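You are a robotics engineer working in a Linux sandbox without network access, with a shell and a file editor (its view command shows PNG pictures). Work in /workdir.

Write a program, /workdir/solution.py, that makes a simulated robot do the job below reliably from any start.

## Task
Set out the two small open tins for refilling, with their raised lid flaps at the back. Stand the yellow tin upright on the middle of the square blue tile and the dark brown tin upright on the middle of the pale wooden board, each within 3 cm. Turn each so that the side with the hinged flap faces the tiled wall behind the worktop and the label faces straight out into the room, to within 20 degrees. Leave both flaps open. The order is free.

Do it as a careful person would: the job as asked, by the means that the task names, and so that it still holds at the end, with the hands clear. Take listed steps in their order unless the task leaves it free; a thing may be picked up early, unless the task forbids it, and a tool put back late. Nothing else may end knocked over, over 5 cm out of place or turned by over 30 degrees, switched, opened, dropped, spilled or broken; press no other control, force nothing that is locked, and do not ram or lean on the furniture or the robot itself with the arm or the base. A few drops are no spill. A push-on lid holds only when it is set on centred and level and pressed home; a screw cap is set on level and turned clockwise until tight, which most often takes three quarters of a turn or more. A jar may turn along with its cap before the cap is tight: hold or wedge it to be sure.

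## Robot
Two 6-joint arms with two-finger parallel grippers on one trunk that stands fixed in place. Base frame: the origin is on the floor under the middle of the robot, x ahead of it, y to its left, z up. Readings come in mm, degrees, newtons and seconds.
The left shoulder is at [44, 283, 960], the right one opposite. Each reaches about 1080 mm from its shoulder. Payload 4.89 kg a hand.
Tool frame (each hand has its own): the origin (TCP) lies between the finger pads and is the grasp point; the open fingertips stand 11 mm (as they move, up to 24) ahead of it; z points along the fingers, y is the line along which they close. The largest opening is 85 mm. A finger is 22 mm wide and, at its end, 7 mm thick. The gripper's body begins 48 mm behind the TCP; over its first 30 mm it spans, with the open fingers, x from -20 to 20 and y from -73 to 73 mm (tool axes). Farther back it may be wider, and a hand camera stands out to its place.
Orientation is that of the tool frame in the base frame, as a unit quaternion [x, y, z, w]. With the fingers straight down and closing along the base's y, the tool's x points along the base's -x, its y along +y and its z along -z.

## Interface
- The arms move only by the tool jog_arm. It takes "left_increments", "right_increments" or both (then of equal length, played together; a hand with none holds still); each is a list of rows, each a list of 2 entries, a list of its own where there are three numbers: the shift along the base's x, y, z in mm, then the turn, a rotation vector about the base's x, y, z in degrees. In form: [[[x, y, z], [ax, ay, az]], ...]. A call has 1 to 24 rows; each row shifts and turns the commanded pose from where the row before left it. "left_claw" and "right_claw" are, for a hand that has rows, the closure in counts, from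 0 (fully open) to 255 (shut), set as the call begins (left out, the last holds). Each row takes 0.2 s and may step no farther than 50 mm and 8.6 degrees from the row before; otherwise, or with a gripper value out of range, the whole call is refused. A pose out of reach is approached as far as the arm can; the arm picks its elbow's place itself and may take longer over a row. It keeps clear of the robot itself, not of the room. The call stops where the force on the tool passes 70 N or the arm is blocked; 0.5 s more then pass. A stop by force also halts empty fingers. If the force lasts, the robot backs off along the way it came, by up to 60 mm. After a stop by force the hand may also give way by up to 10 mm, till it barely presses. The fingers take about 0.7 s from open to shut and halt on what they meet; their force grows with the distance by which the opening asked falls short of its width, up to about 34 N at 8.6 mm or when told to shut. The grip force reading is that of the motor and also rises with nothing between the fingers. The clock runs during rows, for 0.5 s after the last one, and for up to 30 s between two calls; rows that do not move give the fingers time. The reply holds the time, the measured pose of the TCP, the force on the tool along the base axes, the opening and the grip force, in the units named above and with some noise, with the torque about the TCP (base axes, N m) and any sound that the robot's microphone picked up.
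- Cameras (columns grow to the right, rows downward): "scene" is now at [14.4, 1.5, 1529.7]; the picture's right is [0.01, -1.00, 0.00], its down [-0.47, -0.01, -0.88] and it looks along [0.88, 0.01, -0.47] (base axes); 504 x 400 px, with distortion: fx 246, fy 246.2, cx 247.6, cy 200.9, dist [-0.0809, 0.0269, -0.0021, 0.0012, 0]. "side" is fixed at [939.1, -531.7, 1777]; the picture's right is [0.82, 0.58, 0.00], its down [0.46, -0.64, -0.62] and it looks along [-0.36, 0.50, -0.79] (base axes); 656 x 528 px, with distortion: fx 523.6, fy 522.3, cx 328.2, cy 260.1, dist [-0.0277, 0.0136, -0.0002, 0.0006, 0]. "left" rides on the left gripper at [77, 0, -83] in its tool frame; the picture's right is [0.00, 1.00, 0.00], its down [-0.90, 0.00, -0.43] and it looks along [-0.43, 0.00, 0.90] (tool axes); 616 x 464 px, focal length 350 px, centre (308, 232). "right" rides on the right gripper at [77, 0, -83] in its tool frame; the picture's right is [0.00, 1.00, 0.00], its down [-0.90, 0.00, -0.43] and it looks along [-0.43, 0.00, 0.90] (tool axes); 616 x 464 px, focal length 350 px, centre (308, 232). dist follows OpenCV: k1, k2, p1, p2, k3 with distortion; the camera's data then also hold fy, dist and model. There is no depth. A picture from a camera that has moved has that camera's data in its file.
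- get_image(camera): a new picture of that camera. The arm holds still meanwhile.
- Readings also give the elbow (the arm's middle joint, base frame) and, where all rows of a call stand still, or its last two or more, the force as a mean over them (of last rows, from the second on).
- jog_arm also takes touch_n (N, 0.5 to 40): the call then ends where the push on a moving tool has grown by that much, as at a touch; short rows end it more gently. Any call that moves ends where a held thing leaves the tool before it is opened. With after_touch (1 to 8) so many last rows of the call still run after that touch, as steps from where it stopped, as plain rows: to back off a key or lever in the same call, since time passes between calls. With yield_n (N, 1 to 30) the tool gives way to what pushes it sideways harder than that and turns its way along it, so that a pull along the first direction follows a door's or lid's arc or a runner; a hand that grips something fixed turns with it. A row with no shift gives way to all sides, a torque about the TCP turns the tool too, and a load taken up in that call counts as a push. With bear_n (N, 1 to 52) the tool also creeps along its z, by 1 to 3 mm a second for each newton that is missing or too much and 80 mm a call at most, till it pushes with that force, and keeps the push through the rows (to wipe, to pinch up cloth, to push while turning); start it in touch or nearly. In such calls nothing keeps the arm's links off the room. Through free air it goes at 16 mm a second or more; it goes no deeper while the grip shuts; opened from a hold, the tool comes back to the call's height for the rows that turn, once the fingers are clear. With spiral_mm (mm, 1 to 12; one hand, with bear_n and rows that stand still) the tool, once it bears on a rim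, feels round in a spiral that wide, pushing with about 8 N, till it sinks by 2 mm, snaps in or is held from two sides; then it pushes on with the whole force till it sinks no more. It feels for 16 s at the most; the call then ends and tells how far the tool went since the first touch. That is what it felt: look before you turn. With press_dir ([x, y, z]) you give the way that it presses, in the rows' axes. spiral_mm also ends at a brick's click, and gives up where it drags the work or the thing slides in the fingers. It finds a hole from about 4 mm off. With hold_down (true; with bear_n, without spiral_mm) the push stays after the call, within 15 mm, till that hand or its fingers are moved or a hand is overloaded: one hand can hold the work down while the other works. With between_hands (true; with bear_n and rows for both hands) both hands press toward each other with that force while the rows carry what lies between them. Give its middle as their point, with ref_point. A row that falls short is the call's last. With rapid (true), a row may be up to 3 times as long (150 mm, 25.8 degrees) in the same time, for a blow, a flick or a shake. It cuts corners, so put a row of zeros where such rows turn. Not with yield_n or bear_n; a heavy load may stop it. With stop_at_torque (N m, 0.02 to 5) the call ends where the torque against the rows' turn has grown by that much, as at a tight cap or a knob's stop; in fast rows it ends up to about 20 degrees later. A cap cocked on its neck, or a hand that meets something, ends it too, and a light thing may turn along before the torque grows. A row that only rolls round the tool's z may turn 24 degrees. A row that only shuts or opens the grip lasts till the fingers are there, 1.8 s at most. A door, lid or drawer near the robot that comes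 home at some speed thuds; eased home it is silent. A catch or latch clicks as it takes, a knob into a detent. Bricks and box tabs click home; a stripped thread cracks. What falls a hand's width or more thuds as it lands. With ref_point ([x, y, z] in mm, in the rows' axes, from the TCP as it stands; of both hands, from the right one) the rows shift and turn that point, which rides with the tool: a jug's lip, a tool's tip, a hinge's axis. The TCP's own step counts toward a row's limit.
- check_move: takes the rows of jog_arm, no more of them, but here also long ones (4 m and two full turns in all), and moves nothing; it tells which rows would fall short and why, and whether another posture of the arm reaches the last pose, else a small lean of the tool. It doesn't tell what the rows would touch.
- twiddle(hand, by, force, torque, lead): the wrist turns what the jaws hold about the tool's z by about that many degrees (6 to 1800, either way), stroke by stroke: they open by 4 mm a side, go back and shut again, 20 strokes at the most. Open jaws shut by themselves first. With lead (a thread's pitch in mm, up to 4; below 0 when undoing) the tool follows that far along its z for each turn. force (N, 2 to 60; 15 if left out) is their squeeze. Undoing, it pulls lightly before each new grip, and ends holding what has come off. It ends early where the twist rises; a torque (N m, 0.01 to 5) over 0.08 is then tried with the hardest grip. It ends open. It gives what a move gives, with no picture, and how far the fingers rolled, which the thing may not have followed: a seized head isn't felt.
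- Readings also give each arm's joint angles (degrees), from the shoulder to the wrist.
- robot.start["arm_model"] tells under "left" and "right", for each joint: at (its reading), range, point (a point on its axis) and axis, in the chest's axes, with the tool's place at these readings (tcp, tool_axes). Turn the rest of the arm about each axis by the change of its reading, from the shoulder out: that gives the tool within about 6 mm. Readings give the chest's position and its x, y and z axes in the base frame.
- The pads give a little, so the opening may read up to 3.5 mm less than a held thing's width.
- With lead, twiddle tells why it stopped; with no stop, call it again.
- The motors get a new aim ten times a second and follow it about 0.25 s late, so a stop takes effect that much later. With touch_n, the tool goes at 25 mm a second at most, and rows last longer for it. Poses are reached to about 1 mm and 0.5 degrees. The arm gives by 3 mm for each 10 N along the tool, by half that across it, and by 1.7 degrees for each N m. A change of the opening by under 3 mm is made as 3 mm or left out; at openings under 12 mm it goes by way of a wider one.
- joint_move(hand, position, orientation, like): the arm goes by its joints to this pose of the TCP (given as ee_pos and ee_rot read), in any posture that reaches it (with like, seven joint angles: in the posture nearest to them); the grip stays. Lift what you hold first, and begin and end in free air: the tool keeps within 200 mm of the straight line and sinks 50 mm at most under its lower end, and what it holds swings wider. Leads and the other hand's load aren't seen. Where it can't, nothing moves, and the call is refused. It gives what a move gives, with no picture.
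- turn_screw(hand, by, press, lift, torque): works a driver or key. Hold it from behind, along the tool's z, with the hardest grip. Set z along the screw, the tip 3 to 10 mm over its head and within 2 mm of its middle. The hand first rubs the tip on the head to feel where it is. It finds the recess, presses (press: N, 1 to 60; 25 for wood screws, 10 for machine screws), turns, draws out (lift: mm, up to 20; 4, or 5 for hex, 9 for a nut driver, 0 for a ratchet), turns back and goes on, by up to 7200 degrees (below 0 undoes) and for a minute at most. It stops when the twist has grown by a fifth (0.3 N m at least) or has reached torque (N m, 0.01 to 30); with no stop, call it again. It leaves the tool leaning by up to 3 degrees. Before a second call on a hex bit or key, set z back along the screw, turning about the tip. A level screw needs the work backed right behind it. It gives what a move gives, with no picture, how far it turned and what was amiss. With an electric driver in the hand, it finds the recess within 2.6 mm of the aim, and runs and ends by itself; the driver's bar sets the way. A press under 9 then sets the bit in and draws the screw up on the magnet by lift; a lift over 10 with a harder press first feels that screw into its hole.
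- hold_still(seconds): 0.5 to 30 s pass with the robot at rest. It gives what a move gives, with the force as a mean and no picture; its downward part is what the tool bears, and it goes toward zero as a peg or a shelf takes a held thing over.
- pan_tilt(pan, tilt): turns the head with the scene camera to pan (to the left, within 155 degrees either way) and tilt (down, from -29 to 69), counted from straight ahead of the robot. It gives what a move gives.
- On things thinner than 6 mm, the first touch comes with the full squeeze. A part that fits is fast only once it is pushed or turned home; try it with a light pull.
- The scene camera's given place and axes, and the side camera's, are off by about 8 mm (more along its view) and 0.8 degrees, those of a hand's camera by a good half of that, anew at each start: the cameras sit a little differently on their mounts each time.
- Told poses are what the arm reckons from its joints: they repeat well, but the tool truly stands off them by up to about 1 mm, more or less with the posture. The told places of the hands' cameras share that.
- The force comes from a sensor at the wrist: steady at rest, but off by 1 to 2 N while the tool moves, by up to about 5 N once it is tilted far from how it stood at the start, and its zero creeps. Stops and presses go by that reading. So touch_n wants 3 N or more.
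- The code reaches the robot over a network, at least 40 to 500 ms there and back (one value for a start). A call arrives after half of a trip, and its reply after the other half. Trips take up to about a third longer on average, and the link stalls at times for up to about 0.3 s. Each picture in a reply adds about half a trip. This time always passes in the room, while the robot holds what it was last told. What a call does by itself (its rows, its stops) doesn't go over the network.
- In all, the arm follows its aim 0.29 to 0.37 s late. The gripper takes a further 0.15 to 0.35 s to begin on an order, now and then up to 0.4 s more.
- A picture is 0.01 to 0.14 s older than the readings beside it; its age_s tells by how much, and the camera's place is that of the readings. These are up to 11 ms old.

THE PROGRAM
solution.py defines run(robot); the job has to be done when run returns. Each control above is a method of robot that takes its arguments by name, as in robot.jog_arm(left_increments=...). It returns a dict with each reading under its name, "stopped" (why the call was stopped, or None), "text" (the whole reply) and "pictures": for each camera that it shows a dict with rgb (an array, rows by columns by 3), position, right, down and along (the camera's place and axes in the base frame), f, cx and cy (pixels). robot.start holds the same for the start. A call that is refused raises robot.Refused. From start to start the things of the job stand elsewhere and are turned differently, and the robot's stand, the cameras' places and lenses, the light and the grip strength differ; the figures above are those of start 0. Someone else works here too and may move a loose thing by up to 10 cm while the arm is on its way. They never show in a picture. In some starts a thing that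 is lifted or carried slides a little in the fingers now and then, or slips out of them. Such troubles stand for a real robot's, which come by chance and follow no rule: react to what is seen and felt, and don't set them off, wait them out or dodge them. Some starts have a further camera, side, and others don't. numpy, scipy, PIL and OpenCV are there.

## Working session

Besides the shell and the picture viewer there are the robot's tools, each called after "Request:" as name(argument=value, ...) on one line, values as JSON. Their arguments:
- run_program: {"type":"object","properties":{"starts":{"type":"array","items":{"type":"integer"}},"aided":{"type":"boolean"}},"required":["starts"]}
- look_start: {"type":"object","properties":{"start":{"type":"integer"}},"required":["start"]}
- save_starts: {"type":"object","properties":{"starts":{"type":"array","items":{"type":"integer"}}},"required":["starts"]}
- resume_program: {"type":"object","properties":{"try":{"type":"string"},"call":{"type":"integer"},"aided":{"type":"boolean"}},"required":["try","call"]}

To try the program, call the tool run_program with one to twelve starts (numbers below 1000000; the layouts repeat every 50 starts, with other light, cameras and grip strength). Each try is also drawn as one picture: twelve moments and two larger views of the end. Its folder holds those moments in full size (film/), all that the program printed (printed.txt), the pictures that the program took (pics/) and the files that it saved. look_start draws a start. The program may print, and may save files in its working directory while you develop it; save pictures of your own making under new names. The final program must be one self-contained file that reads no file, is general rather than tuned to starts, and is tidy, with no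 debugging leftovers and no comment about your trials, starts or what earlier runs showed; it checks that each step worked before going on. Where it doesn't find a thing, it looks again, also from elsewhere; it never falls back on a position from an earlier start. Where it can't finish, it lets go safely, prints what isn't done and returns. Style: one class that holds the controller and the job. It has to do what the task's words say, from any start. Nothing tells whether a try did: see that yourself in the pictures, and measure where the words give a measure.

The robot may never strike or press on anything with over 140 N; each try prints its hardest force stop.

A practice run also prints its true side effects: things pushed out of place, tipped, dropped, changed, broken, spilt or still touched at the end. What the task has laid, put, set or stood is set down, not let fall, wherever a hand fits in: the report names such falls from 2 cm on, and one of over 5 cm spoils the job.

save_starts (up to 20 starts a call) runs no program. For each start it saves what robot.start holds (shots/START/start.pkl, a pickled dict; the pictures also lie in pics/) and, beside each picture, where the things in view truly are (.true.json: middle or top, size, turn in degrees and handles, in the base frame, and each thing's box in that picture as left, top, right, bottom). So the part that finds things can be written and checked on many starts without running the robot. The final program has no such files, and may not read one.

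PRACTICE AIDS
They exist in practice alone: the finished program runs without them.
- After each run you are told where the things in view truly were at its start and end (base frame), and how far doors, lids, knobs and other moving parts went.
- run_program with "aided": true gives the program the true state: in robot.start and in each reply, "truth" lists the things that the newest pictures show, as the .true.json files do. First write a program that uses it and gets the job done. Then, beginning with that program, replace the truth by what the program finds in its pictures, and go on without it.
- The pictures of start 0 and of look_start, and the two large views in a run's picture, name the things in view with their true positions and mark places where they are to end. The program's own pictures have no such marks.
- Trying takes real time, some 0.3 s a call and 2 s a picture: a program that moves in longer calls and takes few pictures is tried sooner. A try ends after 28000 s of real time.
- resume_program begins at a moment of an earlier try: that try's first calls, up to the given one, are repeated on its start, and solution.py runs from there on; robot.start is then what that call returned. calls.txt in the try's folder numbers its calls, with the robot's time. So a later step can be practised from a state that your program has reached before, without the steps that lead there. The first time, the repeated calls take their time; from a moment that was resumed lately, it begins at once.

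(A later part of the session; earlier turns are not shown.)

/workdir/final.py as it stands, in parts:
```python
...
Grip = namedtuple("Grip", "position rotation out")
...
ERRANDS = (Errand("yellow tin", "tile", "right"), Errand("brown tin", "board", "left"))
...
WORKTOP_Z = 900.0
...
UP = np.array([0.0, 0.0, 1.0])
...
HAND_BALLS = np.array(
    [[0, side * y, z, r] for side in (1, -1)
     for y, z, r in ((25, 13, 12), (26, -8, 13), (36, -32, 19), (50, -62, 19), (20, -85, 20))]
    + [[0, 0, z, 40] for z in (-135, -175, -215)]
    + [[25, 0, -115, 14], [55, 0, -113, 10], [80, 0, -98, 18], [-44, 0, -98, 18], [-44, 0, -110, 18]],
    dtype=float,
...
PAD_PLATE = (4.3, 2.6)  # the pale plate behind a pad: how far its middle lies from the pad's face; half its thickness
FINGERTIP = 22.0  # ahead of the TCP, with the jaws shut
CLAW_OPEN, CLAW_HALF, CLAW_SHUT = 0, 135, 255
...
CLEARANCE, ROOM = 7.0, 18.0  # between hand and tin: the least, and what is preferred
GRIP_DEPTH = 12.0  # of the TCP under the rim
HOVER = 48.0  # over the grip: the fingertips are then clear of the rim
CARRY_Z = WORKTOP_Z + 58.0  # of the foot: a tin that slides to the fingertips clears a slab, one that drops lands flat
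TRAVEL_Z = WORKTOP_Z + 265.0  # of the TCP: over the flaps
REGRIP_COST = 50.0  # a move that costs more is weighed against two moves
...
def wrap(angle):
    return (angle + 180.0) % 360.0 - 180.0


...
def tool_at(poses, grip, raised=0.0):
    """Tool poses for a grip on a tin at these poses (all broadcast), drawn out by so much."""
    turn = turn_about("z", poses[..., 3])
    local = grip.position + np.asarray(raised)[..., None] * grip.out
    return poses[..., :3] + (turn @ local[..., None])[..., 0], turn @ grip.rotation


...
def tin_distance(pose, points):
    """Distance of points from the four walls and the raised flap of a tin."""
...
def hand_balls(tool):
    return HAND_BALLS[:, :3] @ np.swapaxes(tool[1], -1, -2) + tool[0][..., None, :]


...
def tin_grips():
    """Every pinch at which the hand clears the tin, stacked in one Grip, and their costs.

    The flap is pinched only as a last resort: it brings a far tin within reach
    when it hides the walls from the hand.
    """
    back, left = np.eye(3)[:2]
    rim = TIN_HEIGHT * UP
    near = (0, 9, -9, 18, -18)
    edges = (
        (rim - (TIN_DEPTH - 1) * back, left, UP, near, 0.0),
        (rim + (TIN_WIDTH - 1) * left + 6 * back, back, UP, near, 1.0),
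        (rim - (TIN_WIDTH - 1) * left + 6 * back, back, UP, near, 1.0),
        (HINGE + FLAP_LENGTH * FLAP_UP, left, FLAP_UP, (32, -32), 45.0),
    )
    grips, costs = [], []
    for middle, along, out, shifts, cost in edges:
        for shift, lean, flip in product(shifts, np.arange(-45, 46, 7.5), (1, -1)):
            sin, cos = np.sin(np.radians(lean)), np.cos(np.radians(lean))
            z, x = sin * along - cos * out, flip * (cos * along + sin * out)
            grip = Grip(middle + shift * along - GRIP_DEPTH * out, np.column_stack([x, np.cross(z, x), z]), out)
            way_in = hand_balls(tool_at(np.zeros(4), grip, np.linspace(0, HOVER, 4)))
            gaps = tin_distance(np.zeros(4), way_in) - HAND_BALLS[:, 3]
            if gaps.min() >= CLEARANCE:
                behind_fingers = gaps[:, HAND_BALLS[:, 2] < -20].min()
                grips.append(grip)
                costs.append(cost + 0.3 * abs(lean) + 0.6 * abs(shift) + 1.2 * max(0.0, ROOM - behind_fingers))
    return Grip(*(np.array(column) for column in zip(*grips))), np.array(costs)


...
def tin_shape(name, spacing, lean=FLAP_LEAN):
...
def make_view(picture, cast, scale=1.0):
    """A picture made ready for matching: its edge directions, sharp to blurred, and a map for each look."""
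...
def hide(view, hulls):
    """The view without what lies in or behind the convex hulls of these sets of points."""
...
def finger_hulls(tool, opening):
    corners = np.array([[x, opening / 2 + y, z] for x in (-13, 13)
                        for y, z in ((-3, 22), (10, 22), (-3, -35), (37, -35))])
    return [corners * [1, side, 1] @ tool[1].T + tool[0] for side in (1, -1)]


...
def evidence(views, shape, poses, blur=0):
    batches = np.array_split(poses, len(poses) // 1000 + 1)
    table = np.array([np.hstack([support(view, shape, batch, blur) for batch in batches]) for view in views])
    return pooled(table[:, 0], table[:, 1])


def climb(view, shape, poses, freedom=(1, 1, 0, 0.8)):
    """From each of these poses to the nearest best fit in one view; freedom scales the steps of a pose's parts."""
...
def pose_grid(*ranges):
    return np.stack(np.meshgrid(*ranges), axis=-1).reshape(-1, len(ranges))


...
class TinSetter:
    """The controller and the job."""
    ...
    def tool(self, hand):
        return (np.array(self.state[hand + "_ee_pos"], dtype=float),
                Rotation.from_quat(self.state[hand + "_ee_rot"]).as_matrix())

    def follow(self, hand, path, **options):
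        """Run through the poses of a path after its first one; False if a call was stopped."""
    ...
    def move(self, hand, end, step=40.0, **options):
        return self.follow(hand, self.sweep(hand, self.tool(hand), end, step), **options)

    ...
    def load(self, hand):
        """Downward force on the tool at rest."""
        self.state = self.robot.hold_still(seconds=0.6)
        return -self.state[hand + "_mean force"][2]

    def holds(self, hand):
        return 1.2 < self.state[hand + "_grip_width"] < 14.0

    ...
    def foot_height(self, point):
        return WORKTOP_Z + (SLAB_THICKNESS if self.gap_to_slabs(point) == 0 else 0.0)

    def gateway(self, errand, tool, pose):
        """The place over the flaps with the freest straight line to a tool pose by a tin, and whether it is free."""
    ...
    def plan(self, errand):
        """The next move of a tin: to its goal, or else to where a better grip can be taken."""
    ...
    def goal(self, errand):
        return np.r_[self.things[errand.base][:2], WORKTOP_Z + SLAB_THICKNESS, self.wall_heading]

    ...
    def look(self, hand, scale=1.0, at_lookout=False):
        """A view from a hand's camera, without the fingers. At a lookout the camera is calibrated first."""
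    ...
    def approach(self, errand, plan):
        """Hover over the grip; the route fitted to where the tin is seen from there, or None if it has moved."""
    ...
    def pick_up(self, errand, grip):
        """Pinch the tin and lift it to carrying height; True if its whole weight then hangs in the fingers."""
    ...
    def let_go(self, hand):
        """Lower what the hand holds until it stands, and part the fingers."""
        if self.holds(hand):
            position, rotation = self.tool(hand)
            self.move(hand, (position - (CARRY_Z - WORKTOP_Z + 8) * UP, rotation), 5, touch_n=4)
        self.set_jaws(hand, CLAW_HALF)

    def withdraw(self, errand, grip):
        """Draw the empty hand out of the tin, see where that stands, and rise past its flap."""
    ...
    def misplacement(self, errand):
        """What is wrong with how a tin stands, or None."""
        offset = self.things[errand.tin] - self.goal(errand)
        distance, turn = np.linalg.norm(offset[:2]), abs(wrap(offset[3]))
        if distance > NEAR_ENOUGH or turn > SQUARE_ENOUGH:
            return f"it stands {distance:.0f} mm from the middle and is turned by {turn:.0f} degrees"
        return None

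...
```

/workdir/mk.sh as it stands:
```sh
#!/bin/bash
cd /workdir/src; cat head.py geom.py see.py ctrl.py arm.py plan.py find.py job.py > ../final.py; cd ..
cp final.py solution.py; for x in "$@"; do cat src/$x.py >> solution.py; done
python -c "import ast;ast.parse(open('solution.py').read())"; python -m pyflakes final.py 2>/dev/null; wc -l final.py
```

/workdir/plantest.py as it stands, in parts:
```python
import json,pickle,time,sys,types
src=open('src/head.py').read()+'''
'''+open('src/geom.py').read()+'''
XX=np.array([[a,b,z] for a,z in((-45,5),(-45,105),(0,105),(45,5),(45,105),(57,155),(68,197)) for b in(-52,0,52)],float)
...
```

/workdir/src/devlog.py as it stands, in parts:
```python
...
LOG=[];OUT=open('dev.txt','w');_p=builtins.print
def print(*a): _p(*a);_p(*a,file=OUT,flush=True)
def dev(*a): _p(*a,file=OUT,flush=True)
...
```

```bash
cd /workdir && cp -r src src_v3 && python - <<'EOF'
import re
p='src/head.py';s=open(p).read()
s=s.replace('''GRIP_DEPTH = 12.0  # of the TCP under the rim
HOVER = 48.0  # over the grip: the fingertips are then clear of the rim
CARRY_Z = WORKTOP_Z + 58.0  # of the foot: a tin that slides to the fingertips clears a slab, one that drops lands flat
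''','''GRIP_DEPTHS = (32.0, 26.0, 20.0, 14.0)  # of the TCP under the rim; the deepest that fits is taken
HOVER = 68.0  # over the grip: the fingertips are then clear of the rim
CARRY_Z = WORKTOP_Z + 34.0  # of the foot: over the slabs, yet a tin that slips comes to stand within the fingers
''')
open(p,'w').write(s)
p='src/geom.py';s=open(p).read()
a=s.index("            grip = Grip(middle + shift");b=s.index("    return Grip(*(np.array(column)")
s=s[:a]+'''            for depth in GRIP_DEPTHS:
                grip = Grip(middle + shift * along - depth * out, np.column_stack([x, np.cross(z, x), z]), out)
                way_in = hand_balls(tool_at(np.zeros(4), grip, np.linspace(0, HOVER, 5)))
                gaps = tin_distance(np.zeros(4), way_in) - HAND_BALLS[:, 3]
                if gaps.min() >= CLEARANCE:
                    tightness = max(0.0, ROOM - gaps[:, HAND_BALLS[:, 2] < -20].min())
                    grips.append(grip)
                    costs.append(cost + 0.3 * abs(lean) + 0.6 * abs(shift) + 1.2 * tightness + GRIP_DEPTHS[0] - depth)
                    break
'''+s[b:]
open(p,'w').write(s)
EOF
./mk.sh && cat > g1.py <<'EOF'
from final import *
np.set_printoptions(precision=1,suppress=True,linewidth=200)
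g,c=tin_grips();print(len(c))
for i in np.argsort(c):
    if c[i]<62:
        gr=Grip(*(x[i] for x in g))
        gaps=tin_distance(np.zeros(4),hand_balls(tool_at(np.zeros(4),gr,0.)))-HAND_BALLS[:,3]
        if gr.position[1]>=0 and (abs(gr.position[0]-6)<1 or gr.position[1]==0 or gr.position[2]>130): print('%.0f'%c[i],gr.position,'z',gr.rotation[:,2],'x',gr.rotation[:,0],'min ball',gaps.argmin(),'%.0f'%gaps.min())
EOF
python g1.py | head -70; sed -n '/^HAND_BALLS/,/^)/p' final.py
```

```text
838 final.py
216
4 [-44.   0.  78.] z [ 0.  0. -1.] x [0. 1. 0.] min ball 5 11
4 [-44.   0.  78.] z [ 0.  0. -1.] x [-0. -1. -0.] min ball 0 11
6 [-44.   0.  78.] z [-0.  -0.1 -1. ] x [ 0.   1.  -0.1] min ball 5 11
6 [-44.   0.  78.] z [-0.  -0.1 -1. ] x [-0.  -1.   0.1] min ball 0 11
6 [-44.   0.  78.] z [ 0.   0.1 -1. ] x [-0.  -1.  -0.1] min ball 0 11
6 [-44.   0.  78.] z [ 0.   0.1 -1. ] x [0.  1.  0.1] min ball 5 11
8 [-44.   0.  78.] z [-0.  -0.3 -1. ] x [-0.  -1.   0.3] min ball 0 11
8 [-44.   0.  78.] z [-0.  -0.3 -1. ] x [ 0.   1.  -0.3] min ball 5 11
8 [-44.   0.  78.] z [ 0.   0.3 -1. ] x [-0.  -1.  -0.3] min ball 0 11
8 [-44.   0.  78.] z [ 0.   0.3 -1. ] x [0.  1.  0.3] min ball 5 11
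9 [ 6.  51.5 78. ] z [ 0.3  0.  -1. ] x [-1.  -0.  -0.3] min ball 0 11
10 [-44.   0.  78.] z [ 0.   0.4 -0.9] x [-0.  -0.9 -0.4] min ball 0 11
10 [-44.   0.  78.] z [ 0.   0.4 -0.9] x [0.  0.9 0.4] min ball 5 11
10 [-44.   0.  78.] z [-0.  -0.4 -0.9] x [ 0.   0.9 -0.4] min ball 5 11
10 [-44.   0.  78.] z [-0.  -0.4 -0.9] x [-0.  -0.9  0.4] min ball 0 11
11 [ 6.  51.5 78. ] z [ 0.4  0.  -0.9] x [-0.9 -0.  -0.4] min ball 0 11
18 [-44.   0.  78.] z [-0.  -0.5 -0.9] x [ 0.   0.9 -0.5] min ball 3 11
18 [-44.   0.  78.] z [ 0.   0.5 -0.9] x [-0.  -0.9 -0.5] min ball 8 11
18 [-44.   0.  78.] z [-0.  -0.5 -0.9] x [-0.  -0.9  0.5] min ball 8 11
18 [-44.   0.  78.] z [ 0.   0.5 -0.9] x [0.  0.9 0.5] min ball 3 11
20 [ 6.  51.5 78. ] z [ 0.5  0.  -0.9] x [0.9 0.  0.5] min ball 3 10
20 [ 6.  51.5 78. ] z [ 0.5  0.  -0.9] x [-0.9 -0.  -0.5] min ball 8 10
21 [ 6.  51.5 84. ] z [ 0.1  0.  -1. ] x [-1.  -0.  -0.1] min ball 16 8
26 [ 6.  51.5 84. ] z [ 0.4  0.  -0.9] x [0.9 0.  0.4] min ball 15 8
29 [-44.   0.  84.] z [-0.  -0.6 -0.8] x [ 0.   0.8 -0.6] min ball 3 8
29 [-44.   0.  84.] z [-0.  -0.6 -0.8] x [-0.  -0.8  0.6] min ball 8 8
29 [-44.   0.  84.] z [ 0.   0.6 -0.8] x [-0.  -0.8 -0.6] min ball 8 8
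29 [-44.   0.  84.] z [ 0.   0.6 -0.8] x [0.  0.8 0.6] min ball 3 8
31 [ 6.  51.5 84. ] z [ 0.6  0.  -0.8] x [-0.8 -0.  -0.6] min ball 8 7
31 [ 6.  51.5 84. ] z [ 0.6  0.  -0.8] x [0.8 0.  0.6] min ball 3 7
40 [-44.   0.  96.] z [-0.  -0.7 -0.7] x [-0.  -0.7  0.7] min ball 0 11
40 [-44.   0.  96.] z [-0.  -0.7 -0.7] x [ 0.   0.7 -0.7] min ball 5 11
40 [-44.   0.  96.] z [ 0.   0.7 -0.7] x [-0.  -0.7 -0.7] min ball 0 11
40 [-44.   0.  96.] z [ 0.   0.7 -0.7] x [0.  0.7 0.7] min ball 5 11
42 [ 6.  51.5 96. ] z [ 0.7  0.  -0.7] x [0.7 0.  0.7] min ball 2 10
42 [ 6.  51.5 96. ] z [ 0.7  0.  -0.7] x [-0.7 -0.  -0.7] min ball 7 10
HAND_BALLS = np.array(
    [[0, side * y, z, r] for side in (1, -1)
     for y, z, r in ((25, 13, 12), (26, -8, 13), (36, -32, 19), (50, -62, 19), (20, -85, 20))]
    + [[0, 0, z, 40] for z in (-135, -175, -215)]
    + [[25, 0, -115, 14], [55, 0, -113, 10], [80, 0, -98, 18], [-44, 0, -98, 18], [-44, 0, -110, 18]],
    dtype=float,
)
```

```bash
cd /workdir && cp src_v3/geom.py src/geom.py && python - <<'EOF'
p='src/head.py';s=open(p).read()
s=s.replace('''GRIP_DEPTHS = (32.0, 26.0, 20.0, 14.0)  # of the TCP under the rim; the deepest that fits is taken
''','''GRIP_DEPTH = 32.0  # of the TCP under the rim, where the palm allows it
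''')
s=s.replace('''FINGERTIP = 22.0''','''PALM_BACK, PALM_HALF = 48.0, 20.0  # how far behind the TCP the gripper's body begins; half its width along x
FINGERTIP = 22.0''')
open(p,'w').write(s)
p='src/geom.py';s=open(p).read()
s=s.replace('''            grip = Grip(middle + shift * along - GRIP_DEPTH * out,''','''            depth = min(GRIP_DEPTH, PALM_BACK * cos - PALM_HALF * abs(sin) - CLEARANCE)
            grip = Grip(middle + shift * along - depth * out,''')
s=s.replace("np.linspace(0, HOVER, 4)","np.linspace(0, HOVER, 5)")
s=s.replace('''                behind_fingers = gaps[:, HAND_BALLS[:, 2] < -20].min()
''','''                tightness = max(0.0, ROOM - gaps[:, HAND_BALLS[:, 2] < -20].min())
''')
s=s.replace("0.6 * abs(shift) + 1.2 * max(0.0, ROOM - behind_fingers))","0.6 * abs(shift) + tightness + 0.6 * (GRIP_DEPTH - depth))")
open(p,'w').write(s)
EOF
cat > src/dev_carry.py <<'EOF'


# ---- data collection: staged carry with pictures
def _tag(self, errand, grip, what):
    self.look(errand.hand, scale=0.5)
    LOG[-1].update(what=what, grip=tuple(grip), tin=errand.tin, cast=self.casts[errand.hand], lean=self.leans[errand.tin], mount=self.mounts[errand.hand])
    position, rotation = self.tool(errand.hand)
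    turn = rotation @ grip.rotation.T
    mid = position - turn @ grip.position + 55*UP
    t = [x for x in LOG[-1]['truth'] or [] if x['name']=='kitchen caddy']
    if t:
        x = min(t, key=lambda x: np.linalg.norm(x['centre']-mid))
        dev('INHAND', what, ((x['centre']-mid) @ turn).round(), 'tilt', x['tilt'], 'foot', x['centre'][2]-955, 'F', self.state.get(errand.hand+'_mean force'), 'T', self.state[errand.hand+'_torque'], 'w', self.state[errand.hand+'_grip_width'])
def shift_tin(self, errand, plan):
    hand = errand.hand
    route = self.approach(errand, plan)
    if route is None:
        print(f"The hand did not meet the {errand.tin} where it was seen; looking again.")
        self.move(hand, self.gateway(errand, self.tool(hand), self.things[errand.tin])[0], 25)
        return False
    ok = self.pick_up(errand, plan.grip)
    _tag(self, errand, plan.grip, 'lift')
    for first in range(0, len(route) - 1, 4):
        if not ok: break
        ok = self.follow(hand, tool_at(route[first:first + 5], plan.grip), touch_n=4) and self.holds(hand)
        self.load(hand)
        _tag(self, errand, plan.grip, 'carry')
    if not ok: print(f"The {errand.tin} did not arrive in the fingers; looking again.")
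    self.let_go(hand)
    self.withdraw(errand, plan.grip)
    return ok
TinSetter.shift_tin = shift_tin
EOF
./mk.sh devlog dev_carry && python g1.py | head -36
cat > plantest.py <<'EOF'
import json,pickle,time,sys,types
from final import *
np.set_printoptions(precision=1,suppress=True,linewidth=200)
def scene(i):
    th=[];front=None
    for c in('scene','side'):
        try: things=json.load(open(f'shots/{i}/pics/000_{c}.true.json'))['things']
        except FileNotFoundError: continue
        for x in things:
            if 'lamp' in x['name']: front=x['centre'][0]+26
            if 'lever' in x['name']: front=x['centre'][0]-278
            if 'size' in x and c=='scene': th.append(x)
    t=TinSetter(types.SimpleNamespace(start=pickle.load(open(f'shots/{i}/start.pkl','rb'))))
    t.front=front or 685;t.wall_heading=0
    P=lambda x,o:np.array([x['centre'][0],x['centre'][1],900,wrap(x['yaw']+o)])
    t.things={'brown tin':P(th[0],90),'board':P(th[1],0),'yellow tin':P(th[2],90),'tile':P(th[3],0)}
    return t
def desc(g): return 'p%s lean %.0f'%(g[0].round(),np.degrees(np.arccos(-g[1][2,2])))
def solve(t,tag,verbose=True):
    worst=0;n=0
    for e in ERRANDS:
        for k in range(4):
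            t0=time.time();p=t.plan(e);dt=time.time()-t0
            if p is None: print(tag,t.front,e.tin,t.things[e.tin],'NO PLAN',t.goal(e));break
            end=p.route[-1].copy();end[2]=t.foot_height(end);end[3]=wrap(end[3]);n+=1;worst=max(worst,p.cost)
            if verbose: print(tag,t.front,e.tin,t.things[e.tin],'->',end.round(),'cost %.0f'%p.cost,desc(p.grip),len(p.route),'%.1fs'%dt)
            t.things[e.tin]=end
            if not t.misplacement(e):break
    return n,worst
if __name__=='__main__':
    for i in range(30): solve(scene(i),i)
EOF
python plantest.py > /tmp/plan_new.txt; grep -c . /tmp/plan_new.txt; awk '{for(i=1;i<=NF;i++) if($i=="cost" && $(i+1)>24) print} /NO PLAN/' /tmp/plan_new.txt
```

```text
838 final.py
194
3 [-44.   0.  78.] z [ 0.  0. -1.] x [0. 1. 0.] min ball 5 11
3 [-44.   0.  78.] z [ 0.  0. -1.] x [-0. -1. -0.] min ball 0 11
5 [-44.   0.  78.] z [-0.  -0.1 -1. ] x [ 0.   1.  -0.1] min ball 5 11
5 [-44.   0.  78.] z [-0.  -0.1 -1. ] x [-0.  -1.   0.1] min ball 0 11
5 [-44.   0.  78.] z [ 0.   0.1 -1. ] x [-0.  -1.  -0.1] min ball 0 11
5 [-44.   0.  78.] z [ 0.   0.1 -1. ] x [0.  1.  0.1] min ball 5 11
8 [-44.   0.  78.] z [-0.  -0.3 -1. ] x [-0.  -1.   0.3] min ball 0 11
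8 [-44.   0.  78.] z [-0.  -0.3 -1. ] x [ 0.   1.  -0.3] min ball 5 11
8 [-44.   0.  78.] z [ 0.   0.3 -1. ] x [-0.  -1.  -0.3] min ball 0 11
8 [-44.   0.  78.] z [ 0.   0.3 -1. ] x [0.  1.  0.3] min ball 5 11
8 [ 6.  51.5 78. ] z [ 0.3  0.  -1. ] x [-1.  -0.  -0.3] min ball 0 11
11 [-44.    0.   80.3] z [ 0.   0.4 -0.9] x [-0.  -0.9 -0.4] min ball 0 11
11 [-44.    0.   80.3] z [ 0.   0.4 -0.9] x [0.  0.9 0.4] min ball 5 11
11 [-44.    0.   80.3] z [-0.  -0.4 -0.9] x [-0.  -0.9  0.4] min ball 0 11
11 [-44.    0.   80.3] z [-0.  -0.4 -0.9] x [ 0.   0.9 -0.4] min ball 5 11
12 [ 6.  51.5 80.3] z [ 0.4  0.  -0.9] x [-0.9 -0.  -0.4] min ball 0 11
16 [-44.    0.   85.4] z [ 0.   0.5 -0.9] x [-0.  -0.9 -0.5] min ball 0 11
16 [-44.    0.   85.4] z [ 0.   0.5 -0.9] x [0.  0.9 0.5] min ball 5 11
16 [-44.    0.   85.4] z [-0.  -0.5 -0.9] x [-0.  -0.9  0.5] min ball 0 11
16 [-44.    0.   85.4] z [-0.  -0.5 -0.9] x [ 0.   0.9 -0.5] min ball 5 11
17 [ 6.  51.5 85.4] z [ 0.5  0.  -0.9] x [-0.9 -0.  -0.5] min ball 0 11
17 [ 6.  51.5 85.4] z [ 0.5  0.  -0.9] x [0.9 0.  0.5] min ball 5 11
23 [-44.    0.   91.1] z [-0.  -0.6 -0.8] x [ 0.   0.8 -0.6] min ball 5 11
23 [-44.    0.   91.1] z [-0.  -0.6 -0.8] x [-0.  -0.8  0.6] min ball 0 11
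23 [-44.    0.   91.1] z [ 0.   0.6 -0.8] x [-0.  -0.8 -0.6] min ball 0 11
23 [-44.    0.   91.1] z [ 0.   0.6 -0.8] x [0.  0.8 0.6] min ball 5 11
26 [ 6.  51.5 91.1] z [ 0.6  0.  -0.8] x [0.8 0.  0.6] min ball 5 11
26 [ 6.  51.5 91.1] z [ 0.6  0.  -0.8] x [-0.8 -0.  -0.6] min ball 0 11
32 [-44.    0.   97.2] z [-0.  -0.7 -0.7] x [ 0.   0.7 -0.7] min ball 5 11
32 [-44.    0.   97.2] z [-0.  -0.7 -0.7] x [-0.  -0.7  0.7] min ball 0 11
32 [-44.    0.   97.2] z [ 0.   0.7 -0.7] x [0.  0.7 0.7] min ball 5 11
32 [-44.    0.   97.2] z [ 0.   0.7 -0.7] x [-0.  -0.7 -0.7] min ball 0 11
34 [ 6.  51.5 97.2] z [ 0.7  0.  -0.7] x [-0.7 -0.  -0.7] min ball 7 10
34 [ 6.  51.5 97.2] z [ 0.7  0.  -0.7] x [0.7 0.  0.7] min ball 2 10
66
3 635.0 yellow tin [ 909. -391.  900. -174.] -> [ 751. -205.  912.  -60.] cost 74 p[ 62. -32. 167.] lean 15 22 0.8s
7 685 yellow tin [ 954. -323.  900.   95.] -> [ 928. -169.  912.    0.] cost 38 p[15. 52. 80.] lean 23 31 0.0s
9 685.0 yellow tin [ 897. -455.  900.  175.] -> [ 778. -245.  912.  110.] cost 71 p[ 62.  32. 167.] lean 15 13 1.1s
10 685 yellow tin [ 899. -453.  900. -158.] -> [ 920. -276.  912.    0.] cost 64 p[-44.   0.  85.] lean 30 39 1.1s
12 635.0 yellow tin [ 864. -418.  900. -175.] -> [ 732. -238.  912.    0.] cost 76 p[-44.   0.  78.] lean 15 33 1.2s
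18 635.0 yellow tin [ 911. -242.  900. -176.] -> [ 727. -213.  912.  -60.] cost 74 p[ 62. -32. 167.] lean 15 23 0.3s
21 685 yellow tin [ 924. -378.  900. -120.] -> [ 937. -209.  912.    0.] cost 30 p[-44.   0.  78.] lean 15 34 0.0s
22 685 yellow tin [ 969. -372.  900. -169.] -> [ 800. -259.  912. -110.] cost 71 p[ 62.  32. 167.] lean 15 12 0.3s
24 685 yellow tin [ 983. -384.  900. -143.] -> [ 820. -384.  900. -110.] cost 71 p[ 62. -32. 167.] lean 15 9 0.5s
25 685.0 yellow tin [ 838. -417.  900. -170.] -> [ 820. -382.  900.    0.] cost 61 p[-44.   0.  78.] lean 0 32 1.0s
26 685 yellow tin [ 748. -375.  900.  156.] -> [ 968. -241.  912.    0.] cost 44 p[ 6. 52. 80.] lean 23 41 0.0s
29 685.0 brown tin [758. 380. 900.  63.] -> [924.  -7. 912.   0.] cost 26 p[ 6. 52. 85.] lean 30 27 0.0s
```

Request:
run_program(starts=[1,6,13,16,18,25,27,29], aided=true)

```text
start 1: the program ran to its end; ended at 157 s after 92 calls; force stops 0; side effects: none; picture: runs/015_start1/film.png
truly, at the start (base frame, mm): kitchen caddy middle [756.0, 375.0, 955.0], turned -167.0 degrees; floured board middle [860.0, 20.0, 906.0], turned 180.0 degrees; kitchen caddy middle [889.0, -444.0, 955.0], turned -91.0 degrees; tile trivet middle [920.0, -209.0, 906.0], turned 79.0 degrees; kitchen caddy lid middle [770.0, 317.0, 1056.0], turned to 105.0 degrees (shut 0.0, open 105.0); kitchen caddy lid middle [948.0, -445.0, 1056.0], turned to 105.0 degrees (shut 0.0, open 105.0); gas cooker oven lamp button middle [659.0, -555.0, 822.0], slid to -0.0 (shut 0.0, open 4.0)
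truly, at the end (base frame, mm): kitchen caddy middle [861.0, 26.0, 967.0], turned -90.0 degrees; floured board middle [860.0, 20.0, 906.0], turned 180.0 degrees; kitchen caddy middle [917.0, -208.0, 967.0], turned -90.0 degrees; tile trivet middle [920.0, -209.0, 906.0], turned 79.0 degrees
truly, parts that move: kitchen caddy lid turns from 0 (shut) to 105 (open) degrees: 105 at the start, 105 to 105 on the way, 105 at the end; kitchen caddy lid turns from 0 (shut) to 105 (open) degrees: 105 at the start, 105 to 105 on the way, 105 at the end; gas cooker oven lamp button slides from 0 (shut) to 4 (open) mm: -0 at the start, -0 to -0 on the way, -0 at the end; kitchen caddy lid turns from 0 (shut) to 105 (open) degrees: 105 at the start, 105 to 105 on the way, 105 at the end; capsule coffee machine power button slides from 0 (shut) to 4 (open) mm: -0 at the start, -0 to -0 on the way, -0 at the end; capsule coffee machine brew lever turns from -24 (shut) to 24 (open) degrees: -24 at the start, -24 to -24 on the way, -24 at the end; microwave time dial turns from 0 (shut) to 330 (open) degrees: 0 at the start, 0 to 0 on the way, 0 at the end; capsule coffee machine lid turns from 0 (shut) to 80 (open) degrees: -0 at the start, -0 to -0 on the way, -0 at the end
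Done: the yellow tin stands on the tile.
Done: the brown tin stands on the board.

start 6: the program ran to its end; ended at 197 s after 123 calls; force stops 0; side effects: none; picture: runs/015_start6/film.png
truly, at the start (base frame, mm): kitchen caddy middle [768.0, 343.0, 955.0], turned 84.0 degrees; floured board middle [860.0, 20.0, 906.0], turned 180.0 degrees; kitchen caddy middle [784.0, -438.0, 955.0], turned -78.0 degrees; tile trivet middle [996.0, -282.0, 906.0], turned 115.0 degrees; kitchen caddy lid middle [709.0, 349.0, 1056.0], turned to 105.0 degrees (shut 0.0, open 105.0); kitchen caddy lid middle [842.0, -426.0, 1056.0], turned to 105.0 degrees (shut 0.0, open 105.0)
truly, at the end (base frame, mm): kitchen caddy middle [856.0, 23.0, 967.0], turned -90.0 degrees; floured board middle [860.0, 20.0, 906.0], turned 180.0 degrees; kitchen caddy middle [1001.0, -283.0, 967.0], turned -90.0 degrees; tile trivet middle [996.0, -282.0, 906.0], turned 115.0 degrees
truly, parts that move: kitchen caddy lid turns from 0 (shut) to 105 (open) degrees: 105 at the start, 105 to 105 on the way, 105 at the end; kitchen caddy lid turns from 0 (shut) to 105 (open) degrees: 105 at the start, 105 to 105 on the way, 105 at the end; capsule coffee machine brew lever turns from -24 (shut) to 24 (open) degrees: -24 at the start, -24 to -24 on the way, -24 at the end; capsule coffee machine power button slides from 0 (shut) to 4 (open) mm: -0 at the start, -0 to -0 on the way, -0 at the end; microwave time dial turns from 0 (shut) to 330 (open) degrees: 0 at the start, 0 to 0 on the way, 0 at the end; capsule coffee machine lid turns from 0 (shut) to 80 (open) degrees: -0 at the start, -0 to -0 on the way, -0 at the end; gas cooker oven lamp button slides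 from 0 (shut) to 4 (open) mm: -0 at the start, -0 to -0 on the way, -0 at the end; gas cooker large ring knob turns from 0 (shut) to 160 (open) degrees: -0 at the start, -0 to -0 on the way, -0 at the end
The yellow tin did not arrive in the fingers; looking again.
Done: the yellow tin stands on the tile.
Done: the brown tin stands on the board.

start 13: the program ran to its end; ended at 209 s after 117 calls; force stops 0; side effects: none; picture: runs/015_start13/film.png
truly, at the start (base frame, mm): kitchen caddy middle [794.0, 411.0, 955.0], turned -47.0 degrees; floured board middle [860.0, 20.0, 906.0], turned 180.0 degrees; kitchen caddy middle [848.0, -399.0, 955.0], turned 178.0 degrees; tile trivet middle [966.0, -209.0, 906.0], turned -81.0 degrees; kitchen caddy lid middle [846.0, -459.0, 1056.0], turned to 105.0 degrees (shut 0.0, open 105.0)
truly, at the end (base frame, mm): kitchen caddy middle [862.0, 24.0, 967.0], turned -89.0 degrees; floured board middle [860.0, 20.0, 906.0], turned 180.0 degrees; kitchen caddy middle [973.0, -206.0, 967.0], turned -90.0 degrees; tile trivet middle [966.0, -209.0, 906.0], turned -81.0 degrees
truly, parts that move: kitchen caddy lid turns from 0 (shut) to 105 (open) degrees: 105 at the start, 105 to 105 on the way, 105 at the end; kitchen caddy lid turns from 0 (shut) to 105 (open) degrees: 105 at the start, 105 to 105 on the way, 105 at the end; capsule coffee machine power button slides from 0 (shut) to 4 (open) mm: -0 at the start, -0 to -0 on the way, -0 at the end; capsule coffee machine brew lever turns from -24 (shut) to 24 (open) degrees: -24 at the start, -24 to -24 on the way, -24 at the end; microwave time dial turns from 0 (shut) to 330 (open) degrees: 0 at the start, 0 to 0 on the way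, 0 at the end; capsule coffee machine lid turns from 0 (shut) to 80 (open) degrees: -0 at the start, -0 to -0 on the way, -0 at the end; microwave start button slides from 0 (shut) to 2 (open) mm: -0 at the start, -0 to -0 on the way, -0 at the end; kitchen caddy lid turns from 0 (shut) to 105 (open) degrees: 105 at the start, 105 to 105 on the way, 105 at the end
The brown tin did not arrive in the fingers; looking again.
Done: the yellow tin stands on the tile.
Done: the brown tin stands on the board.

start 16: the program ran to its end; ended at 274 s after 188 calls; force stops 0; side effects: none; picture: runs/015_start16/film.png
truly, at the start (base frame, mm): kitchen caddy middle [766.0, 193.0, 955.0], turned 122.0 degrees; floured board middle [824.0, -16.0, 906.0], turned -179.0 degrees; kitchen caddy middle [751.0, -383.0, 955.0], turned -131.0 degrees; tile trivet middle [958.0, -338.0, 906.0], turned -131.0 degrees; kitchen caddy lid middle [796.0, -422.0, 1056.0], turned to 105.0 degrees (shut 0.0, open 105.0)
truly, at the end (base frame, mm): kitchen caddy middle [827.0, -20.0, 967.0], turned -90.0 degrees; floured board middle [824.0, -16.0, 906.0], turned -179.0 degrees; kitchen caddy middle [974.0, -316.0, 967.0], turned -90.0 degrees; tile trivet middle [980.0, -316.0, 906.0], turned -145.0 degrees
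truly, parts that move: kitchen caddy lid turns from 0 (shut) to 105 (open) degrees: 105 at the start, 105 to 105 on the way, 105 at the end; kitchen caddy lid turns from 0 (shut) to 105 (open) degrees: 105 at the start, 105 to 105 on the way, 105 at the end; kitchen caddy lid turns from 0 (shut) to 105 (open) degrees: 105 at the start, 105 to 105 on the way, 105 at the end; capsule coffee machine brew lever turns from -24 (shut) to 24 (open) degrees: -24 at the start, -24 to -24 on the way, -24 at the end; capsule coffee machine power button slides from 0 (shut) to 4 (open) mm: -0 at the start, -0 to -0 on the way, -0 at the end; capsule coffee machine lid turns from 0 (shut) to 80 (open) degrees: -0 at the start, -0 to -0 on the way, -0 at the end; kitchen caddy lid turns from 0 (shut) to 105 (open) degrees: 105 at the start, 105 to 105 on the way, 105 at the end; gas cooker oven lamp button slides from 0 (shut) to 4 (open) mm: -0 at the start, -0 to -0 on the way, -0 at the end
The hand did not meet the yellow tin where it was seen; looking again.
The yellow tin did not arrive in the fingers; looking again.
The yellow tin did not arrive in the fingers; looking again.
The yellow tin did not arrive in the fingers; looking again.
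The yellow tin did not arrive in the fingers; looking again.
Done: the yellow tin stands on the tile.
Done: the brown tin stands on the board.

start 18: the program ran to its end; ended at 195 s after 120 calls; force stops 0; side effects: none; picture: runs/015_start18/film.png
truly, at the start (base frame, mm): kitchen caddy middle [689.0, 325.0, 955.0], turned -106.0 degrees; floured board middle [810.0, 20.0, 906.0], turned 180.0 degrees; kitchen caddy middle [911.0, -242.0, 955.0], turned 94.0 degrees; tile trivet middle [727.0, -213.0, 906.0], turned -175.0 degrees; kitchen caddy lid middle [746.0, 308.0, 1056.0], turned to 105.0 degrees (shut 0.0, open 105.0); kitchen caddy lid middle [852.0, -247.0, 1056.0], turned to 105.0 degrees (shut 0.0, open 105.0); capsule coffee machine brew lever middle [913.0, 311.0, 1123.0], turned to -24.0 degrees (shut -24.0, open 24.0); capsule coffee machine power button middle [921.0, 377.0, 1128.0], slid to -0.0 (shut 0.0, open 4.0)
truly, at the end (base frame, mm): kitchen caddy middle [815.0, 26.0, 967.0], turned -90.0 degrees; floured board middle [810.0, 20.0, 906.0], turned 180.0 degrees; kitchen caddy middle [724.0, -216.0, 967.0], turned -90.0 degrees; tile trivet middle [727.0, -213.0, 906.0], turned -175.0 degrees; kitchen caddy lid middle [782.0, -216.0, 1068.0], turned to 103.8 degrees (shut 0.0, open 105.0); capsule coffee machine brew lever middle [913.0, 311.0, 1123.0], turned to -24.0 degrees (shut -24.0, open 24.0)
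truly, parts that move: kitchen caddy lid turns from 0 (shut) to 105 (open) degrees: 105 at the start, 105 to 105 on the way, 105 at the end; kitchen caddy lid turns from 0 (shut) to 105 (open) degrees: 105 at the start, 105 to 105 on the way, 105 at the end; capsule coffee machine brew lever turns from -24 (shut) to 24 (open) degrees: -24 at the start, -24 to -24 on the way, -24 at the end; capsule coffee machine power button slides from 0 (shut) to 4 (open) mm: -0 at the start, -0 to -0 on the way, -0 at the end; microwave time dial turns from 0 (shut) to 330 (open) degrees: 0 at the start, 0 to 0 on the way, 0 at the end; capsule coffee machine lid turns from 0 (shut) to 80 (open) degrees: -0 at the start, -0 to -0 on the way, -0 at the end; kitchen caddy lid turns from 0 (shut) to 105 (open) degrees: 105 at the start, 105 to 105 on the way, 105 at the end; kitchen caddy lid turns from 0 (shut) to 105 (open) degrees: 105 at the start, 105 to 105 on the way, 105 at the end
Done: the yellow tin stands on the tile.
Done: the brown tin stands on the board.

start 25: the program ran to its end; ended at 249 s after 147 calls; force stops 0; side effects: none; picture: runs/015_start25/film.png
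truly, at the start (base frame, mm): kitchen caddy middle [761.0, 337.0, 955.0], turned 75.0 degrees; floured board middle [860.0, 20.0, 906.0], turned 180.0 degrees; kitchen caddy middle [838.0, -417.0, 955.0], turned 100.0 degrees; tile trivet middle [986.0, -185.0, 906.0], turned 175.0 degrees; kitchen caddy lid middle [779.0, -427.0, 1056.0], turned to 105.0 degrees (shut 0.0, open 105.0); kitchen caddy lid middle [704.0, 352.0, 1056.0], turned to 105.0 degrees (shut 0.0, open 105.0); gas cooker oven lamp button middle [659.0, -555.0, 822.0], slid to -0.0 (shut 0.0, open 4.0)
truly, at the end (base frame, mm): kitchen caddy middle [855.0, 22.0, 967.0], turned -90.0 degrees; floured board middle [860.0, 20.0, 906.0], turned 180.0 degrees; kitchen caddy middle [988.0, -184.0, 967.0], turned -90.0 degrees; tile trivet middle [986.0, -185.0, 906.0], turned 175.0 degrees
truly, parts that move: kitchen caddy lid turns from 0 (shut) to 105 (open) degrees: 105 at the start, 105 to 105 on the way, 105 at the end; kitchen caddy lid turns from 0 (shut) to 105 (open) degrees: 105 at the start, 105 to 105 on the way, 105 at the end; gas cooker oven lamp button slides from 0 (shut) to 4 (open) mm: -0 at the start, -0 to -0 on the way, -0 at the end; capsule coffee machine brew lever turns from -24 (shut) to 24 (open) degrees: -24 at the start, -24 to -24 on the way, -24 at the end; capsule coffee machine power button slides from 0 (shut) to 4 (open) mm: -0 at the start, -0 to -0 on the way, -0 at the end; microwave time dial turns from 0 (shut) to 330 (open) degrees: 0 at the start, 0 to 0 on the way, 0 at the end; capsule coffee machine lid turns from 0 (shut) to 80 (open) degrees: -0 at the start, -0 to -0 on the way, -0 at the end; gas cooker large ring knob turns from 0 (shut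) to 160 (open) degrees: 0 at the start, 0 to 0 on the way, 0 at the end
The yellow tin did not arrive in the fingers; looking again.
The hand did not meet the yellow tin where it was seen; looking again.
Done: the yellow tin stands on the tile.
Done: the brown tin stands on the board.

start 27: the program ran to its end; ended at 219 s after 114 calls; force stops 0; side effects: none; picture: runs/015_start27/film.png
truly, at the start (base frame, mm): kitchen caddy middle [812.0, 383.0, 955.0], turned 51.0 degrees; floured board middle [841.0, -2.0, 906.0], turned 7.0 degrees; kitchen caddy middle [798.0, -430.0, 955.0], turned -137.0 degrees; tile trivet middle [993.0, -341.0, 906.0], turned 107.0 degrees; kitchen caddy lid middle [838.0, -474.0, 1056.0], turned to 105.0 degrees (shut 0.0, open 105.0)
truly, at the end (base frame, mm): kitchen caddy middle [837.0, 4.0, 967.0], turned -91.0 degrees; floured board middle [841.0, -2.0, 906.0], turned 7.0 degrees; kitchen caddy middle [994.0, -344.0, 967.0], turned -90.0 degrees; tile trivet middle [993.0, -341.0, 906.0], turned 107.0 degrees
truly, parts that move: kitchen caddy lid turns from 0 (shut) to 105 (open) degrees: 105 at the start, 104.9 to 105 on the way, 104.9 at the end; kitchen caddy lid turns from 0 (shut) to 105 (open) degrees: 105 at the start, 105 to 105 on the way, 105 at the end; kitchen caddy lid turns from 0 (shut) to 105 (open) degrees: 105 at the start, 105 to 105 on the way, 105 at the end; capsule coffee machine power button slides from 0 (shut) to 4 (open) mm: -0 at the start, -0 to -0 on the way, -0 at the end; capsule coffee machine brew lever turns from -24 (shut) to 24 (open) degrees: -24 at the start, -24 to -24 on the way, -24 at the end; microwave time dial turns from 0 (shut)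 to 330 (open) degrees: 0 at the start, 0 to 0 on the way, 0 at the end; capsule coffee machine lid turns from 0 (shut) to 80 (open) degrees: -0 at the start, -0 to -0 on the way, -0 at the end; microwave start button slides from 0 (shut) to 2 (open) mm: -0 at the start, -0 to -0 on the way, -0 at the end
The yellow tin did not arrive in the fingers; looking again.
Done: the yellow tin stands on the tile.
Done: the brown tin stands on the board.

start 29: the program ran to its end; ended at 205 s after 125 calls; force stops 0; side effects: none; picture: runs/015_start29/film.png
truly, at the start (base frame, mm): kitchen caddy middle [758.0, 380.0, 955.0], turned -27.0 degrees; floured board middle [924.0, -7.0, 906.0], turned 90.0 degrees; kitchen caddy middle [886.0, -430.0, 955.0], turned -96.0 degrees; tile trivet middle [880.0, -220.0, 906.0], turned -180.0 degrees; kitchen caddy lid middle [784.0, 433.0, 1056.0], turned to 105.0 degrees (shut 0.0, open 105.0); capsule coffee machine brew lever middle [963.0, 311.0, 1123.0], turned to -24.0 degrees (shut -24.0, open 24.0); capsule coffee machine power button middle [971.0, 377.0, 1128.0], slid to -0.0 (shut 0.0, open 4.0)
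truly, at the end (base frame, mm): kitchen caddy middle [921.0, 0.0, 967.0], turned -90.0 degrees; floured board middle [924.0, -7.0, 906.0], turned 90.0 degrees; kitchen caddy middle [876.0, -219.0, 967.0], turned -90.0 degrees; tile trivet middle [880.0, -220.0, 906.0], turned -180.0 degrees
truly, parts that move: kitchen caddy lid turns from 0 (shut) to 105 (open) degrees: 105 at the start, 105 to 105 on the way, 105 at the end; capsule coffee machine brew lever turns from -24 (shut) to 24 (open) degrees: -24 at the start, -24 to -24 on the way, -24 at the end; capsule coffee machine power button slides from 0 (shut) to 4 (open) mm: -0 at the start, -0 to -0 on the way, -0 at the end; microwave time dial turns from 0 (shut) to 330 (open) degrees: 0 at the start, 0 to 0 on the way, 0 at the end; capsule coffee machine lid turns from 0 (shut) to 80 (open) degrees: -0 at the start, -0 to -0 on the way, -0 at the end; kitchen caddy lid turns from 0 (shut) to 105 (open) degrees: 105 at the start, 105 to 105 on the way, 105 at the end; gas cooker large ring knob turns from 0 (shut) to 160 (open) degrees: 0 at the start, 0 to 0 on the way, 0 at the end; gas cooker second ring knob turns from 0 (shut) to 160 (open) degrees: 0 at the start, 0 to 0 on the way, 0 at the end
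The yellow tin did not arrive in the fingers; looking again.
The hand did not meet the yellow tin where it was seen; looking again.
Done: the yellow tin stands on the tile.
Done: the brown tin stands on the board.
```

```bash
cd /workdir && cat > inhand.py <<'EOF'
import sys,re,glob
for f in sorted(sum([glob.glob(f'runs/{r}*/dev.txt') for r in sys.argv[1:]],[])):
    print('==',f[5:-8]);out=''
    for l in open(f):
        if l.startswith('PLAN'): 
            if out: print(out)
            m=re.findall(r'array\((\[.*?\])\)',l);out='  '+l[5:11]+' '+re.sub(r'[ .]','',m[0] if m else '')+':'
        m=re.match(r'INHAND (\w+) \[(.*?)\] tilt (\d+) foot (\S+) F \[(.*?)\].* w (\S+)',l)
        if m:
            z=float(m.group(2).split()[-1]);out+=' (%.0f t%s f%.1f%s)'%(z,m.group(3),float(m.group(5).split(',')[-1]),' w0' if float(m.group(6))<1 else '')
        if 'left the tool' in l: out+=' LOST'
        if 'STOP' in l and "'touch_n': 4}" in l and 'force on the tool' in l: out+=' TOUCH'
        if 'did not arrive' in l: out+=' FAIL'
    print(out)
EOF
python inhand.py 015_
```

```text
== 015_start1
  yellow [6,-52,78]: (-0 t1 f-2.7) (-0 t1 f-2.4) (-18 t1 f-2.4) (-18 t1 f-2.2) (-18 t1 f-2.2) TOUCH
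  brown  [6,52,78]: (-1 t1 f-2.5) (-1 t1 f-2.2) (-4 t1 f-2.7) (-4 t1 f-2.4) (-12 t2 f-3.0) (-12 t2 f-2.2) (-12 t3 f-2.2) TOUCH
== 015_start13
  yellow [6,-52,80]: (-0 t1 f-2.1) (-0 t0 f-2.0) (-7 t1 f-2.4) (-7 t1 f-2.7) (-7 t1 f-2.7) (-7 t1 f-2.7) TOUCH
  brown  [6,52,78]: (-35 t0 f1.5) FAIL TOUCH
  brown  [-44,0,78]: (-1 t0 f-2.1) (-1 t1 f-1.6) (-1 t1 f-1.0) (-1 t1 f-1.5) (-6 t1 f-1.4) (-5 t1 f-1.7) (-6 t1 f-1.3) TOUCH
== 015_start16
  yellow [6,52,80]:
  yellow [6,-52,80]: (-23 t0 f-2.2) TOUCH (-34 t0 f-0.5) FAIL TOUCH
  yellow [6,52,80]: (-33 t1 f-0.7) FAIL TOUCH
  yellow [6,-52,80]: (-25 t0 f-3.2) TOUCH (-36 t0 f-0.7) FAIL TOUCH
  yellow [6,52,80]: (-24 t1 f-2.1) (-25 t1 f-2.2) TOUCH (-25 t0 f-2.5) FAIL TOUCH
  yellow [6,-52,80]: (-0 t1 f-2.6) (1 t0 f-2.0) TOUCH
  brown  [-44,0,78]: (-0 t0 f-2.0) (-1 t0 f-2.1) (0 t0 f-2.0) (-0 t0 f-2.0) (0 t0 f-2.2) (-0 t0 f-2.4) (-1 t1 f-2.4) (-0 t0 f-2.2) (-0 t1 f-2.6) TOUCH
== 015_start18
  yellow [62,-32,167]: (-4 t3 f-0.7) (-4 t3 f-1.9) (-3 t4 f-2.3) (-4 t3 f-3.0) TOUCH
  yellow [-44,0,78]: (-0 t1 f-2.5) (-7 t0 f-2.7) (-8 t1 f-2.4) (-8 t1 f-2.2) TOUCH
  brown  [-44,0,78]: (-1 t0 f-2.7) (-2 t0 f-2.5) (-1 t1 f-2.6) (-1 t0 f-2.6) (-1 t1 f-1.9) (-1 t0 f-2.5) TOUCH
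== 015_start25
  yellow [-44,0,78]: (-35 t0 f-0.7) FAIL TOUCH
  yellow [-44,0,78]:
  yellow [6,-52,85]: (-0 t1 f-1.6) (-0 t0 f-2.5) (-1 t0 f-2.7) (-0 t0 f-3.2) (-1 t0 f-3.5) (-0 t1 f-3.7) (-0 t0 f-3.6) (0 t0 f-3.3) (0 t1 f-2.9) (-1 t1 f-3.1) TOUCH
  brown  [-44,0,78]: (-0 t1 f-1.6) (-0 t0 f-0.8) (-0 t0 f-1.4) (-6 t1 f-1.4) (-6 t2 f-1.5) (-6 t1 f-1.0) (-6 t1 f-1.2) (-6 t2 f-1.3) (-6 t1 f-1.2) (-6 t2 f-1.0) TOUCH
== 015_start27
  yellow [6,52,85]: (-35 t0 f1.8) FAIL TOUCH
  yellow [6,-52,85]: (0 t1 f-2.0) (-0 t0 f-2.4) (0 t0 f-2.8) (-0 t0 f-2.4) TOUCH
  brown  [-44,0,78]: (0 t1 f-2.7) (1 t1 f-2.0) (1 t1 f-2.2) (1 t0 f-2.1) (1 t1 f-2.2) (-7 t2 f-1.9) (-7 t2 f-2.6) (-7 t2 f-2.3) TOUCH
== 015_start29
  yellow [-44,0,78]: (-0 t0 f-2.1) (-34 t0 f0.2) TOUCH (-35 t0 f1.9) FAIL TOUCH
  yellow [-44,0,78]:
  yellow [-44,0,78]: (-1 t0 f-3.0) (-9 t0 f-2.2) (-9 t0 f-2.7) (-18 t1 f-1.9) (-20 t1 f-1.9) TOUCH
  brown  [6,52,85]: (-1 t1 f-2.6) (-1 t1 f-1.6) (-1 t1 f-1.2) (-4 t1 f-0.7) (-4 t1 f-1.3) (-4 t1 f-1.1) (-7 t2 f-0.6) (-7 t2 f-1.0) TOUCH
== 015_start6
  yellow [6,-52,85]: (-34 t0 f-1.1) TOUCH (-34 t0 f0.3) FAIL TOUCH
  yellow [6,-52,85]: (-1 t1 f-2.2) (-2 t1 f-1.6) (-1 t0 f-1.7) TOUCH
  brown  [-44,0,78]: (-0 t1 f-3.0) (-0 t1 f-2.5) (-0 t0 f-2.6) (-0 t0 f-2.7) (-0 t1 f-2.9) (-6 t1 f-2.6) (-6 t1 f-2.6) (-6 t1 f-2.9) (-6 t1 f-2.9) (-6 t1 f-2.9) (-6 t1 f-2.9) TOUCH
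```

```bash
cd /workdir && cat > w1.py <<'EOF'
import pickle,glob,sys,time
from final import *
from multiprocessing import Pool
np.set_printoptions(precision=1,suppress=True,linewidth=200)
def items():
    for f in sorted(glob.glob('runs/015_*/log.pkl')):
        for i,p in enumerate(pickle.load(open(f,'rb'))):
            if 'what' in p: yield f[5:-8],i,p
def setup(p):
    h=p['cam'];r=p['read'];grip=Grip(*p['grip'])
    tool=(np.array(r[h+'_ee_pos']),Rotation.from_quat(r[h+'_ee_rot']).as_matrix())
    view=make_view(p,p['cast'],0.5)
    view=hide(view._replace(position=view.position+tool[1]@p['mount']),finger_hulls(tool,r[h+'_grip_width']))
    turn=tool[1]@grip.rotation.T;foot=tool[0]-turn@grip.position
    guess=np.r_[foot,np.degrees(np.arctan2(turn[1,0],turn[0,0]))]
    x=min([x for x in p['truth'] if x['name']=='kitchen caddy'],key=lambda x:np.linalg.norm(x['centre']-foot))
    return view,guess,x['centre'][2]-55-foot[2]
def one(a):
    n,i,p=a;view,guess,true=setup(p)
    shape=tin_shape(p['tin'],12,p['lean'])
    t0=time.time()
    near=np.arange(-9,10,3.)
    grid=guess+pose_grid(near,near,np.arange(-45,7,3.),0.)
    seeds=grid[np.argsort(-evidence([view],shape,grid,blur=1))[:12]]
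    poses=climb(view,shape,seeds,freedom=(.3,.3,.5,.3));s=evidence([view],shape,poses)
    return n,i,p['tin'][:3],p['grip'][0],true,(poses[s.argmax()]-guess),s.max(),time.time()-t0
if __name__=='__main__':
    R=Pool(4).map(one,list(items()))
    e=np.array([r[5][2]-r[4] for r in R]);print(len(R),'err mean %.1f sd %.1f'%(e.mean(),e.std()),np.percentile(e,[0,2,10,50,90,98,100]),'score',np.percentile([r[6]*100 for r in R],[0,5,50]),'t',np.mean([r[7] for r in R]))
    for r,x in zip(R,e):
        if abs(x)>4.5 or r[6]<.45: print(r[0],r[1],r[2],r[3],'true %.0f'%r[4],r[5],'%.2f'%r[6])
EOF
python w1.py; nproc
```

```text
2multiprocessing.pool.RemoteTraceback: 
"""
Traceback (most recent call last):
  File "/workdir/w1.py", line 19, in one
    n,i,p=a;view,guess,true=setup(p)
                            ~~~~~^^^
  File "/workdir/w1.py", line 16, in setup
    x=min([x for x in p['truth'] if x['name']=='kitchen caddy'],key=lambda x:np.linalg.norm(x['centre']-foot))
ValueError: min() iterable argument is empty
"""

The above exception was the direct cause of the following exception:

Traceback (most recent call last):
  File "/workdir/w1.py", line 28, in <module>
    R=Pool(4).map(one,list(items()))
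ValueError: min() iterable argument is empty
```

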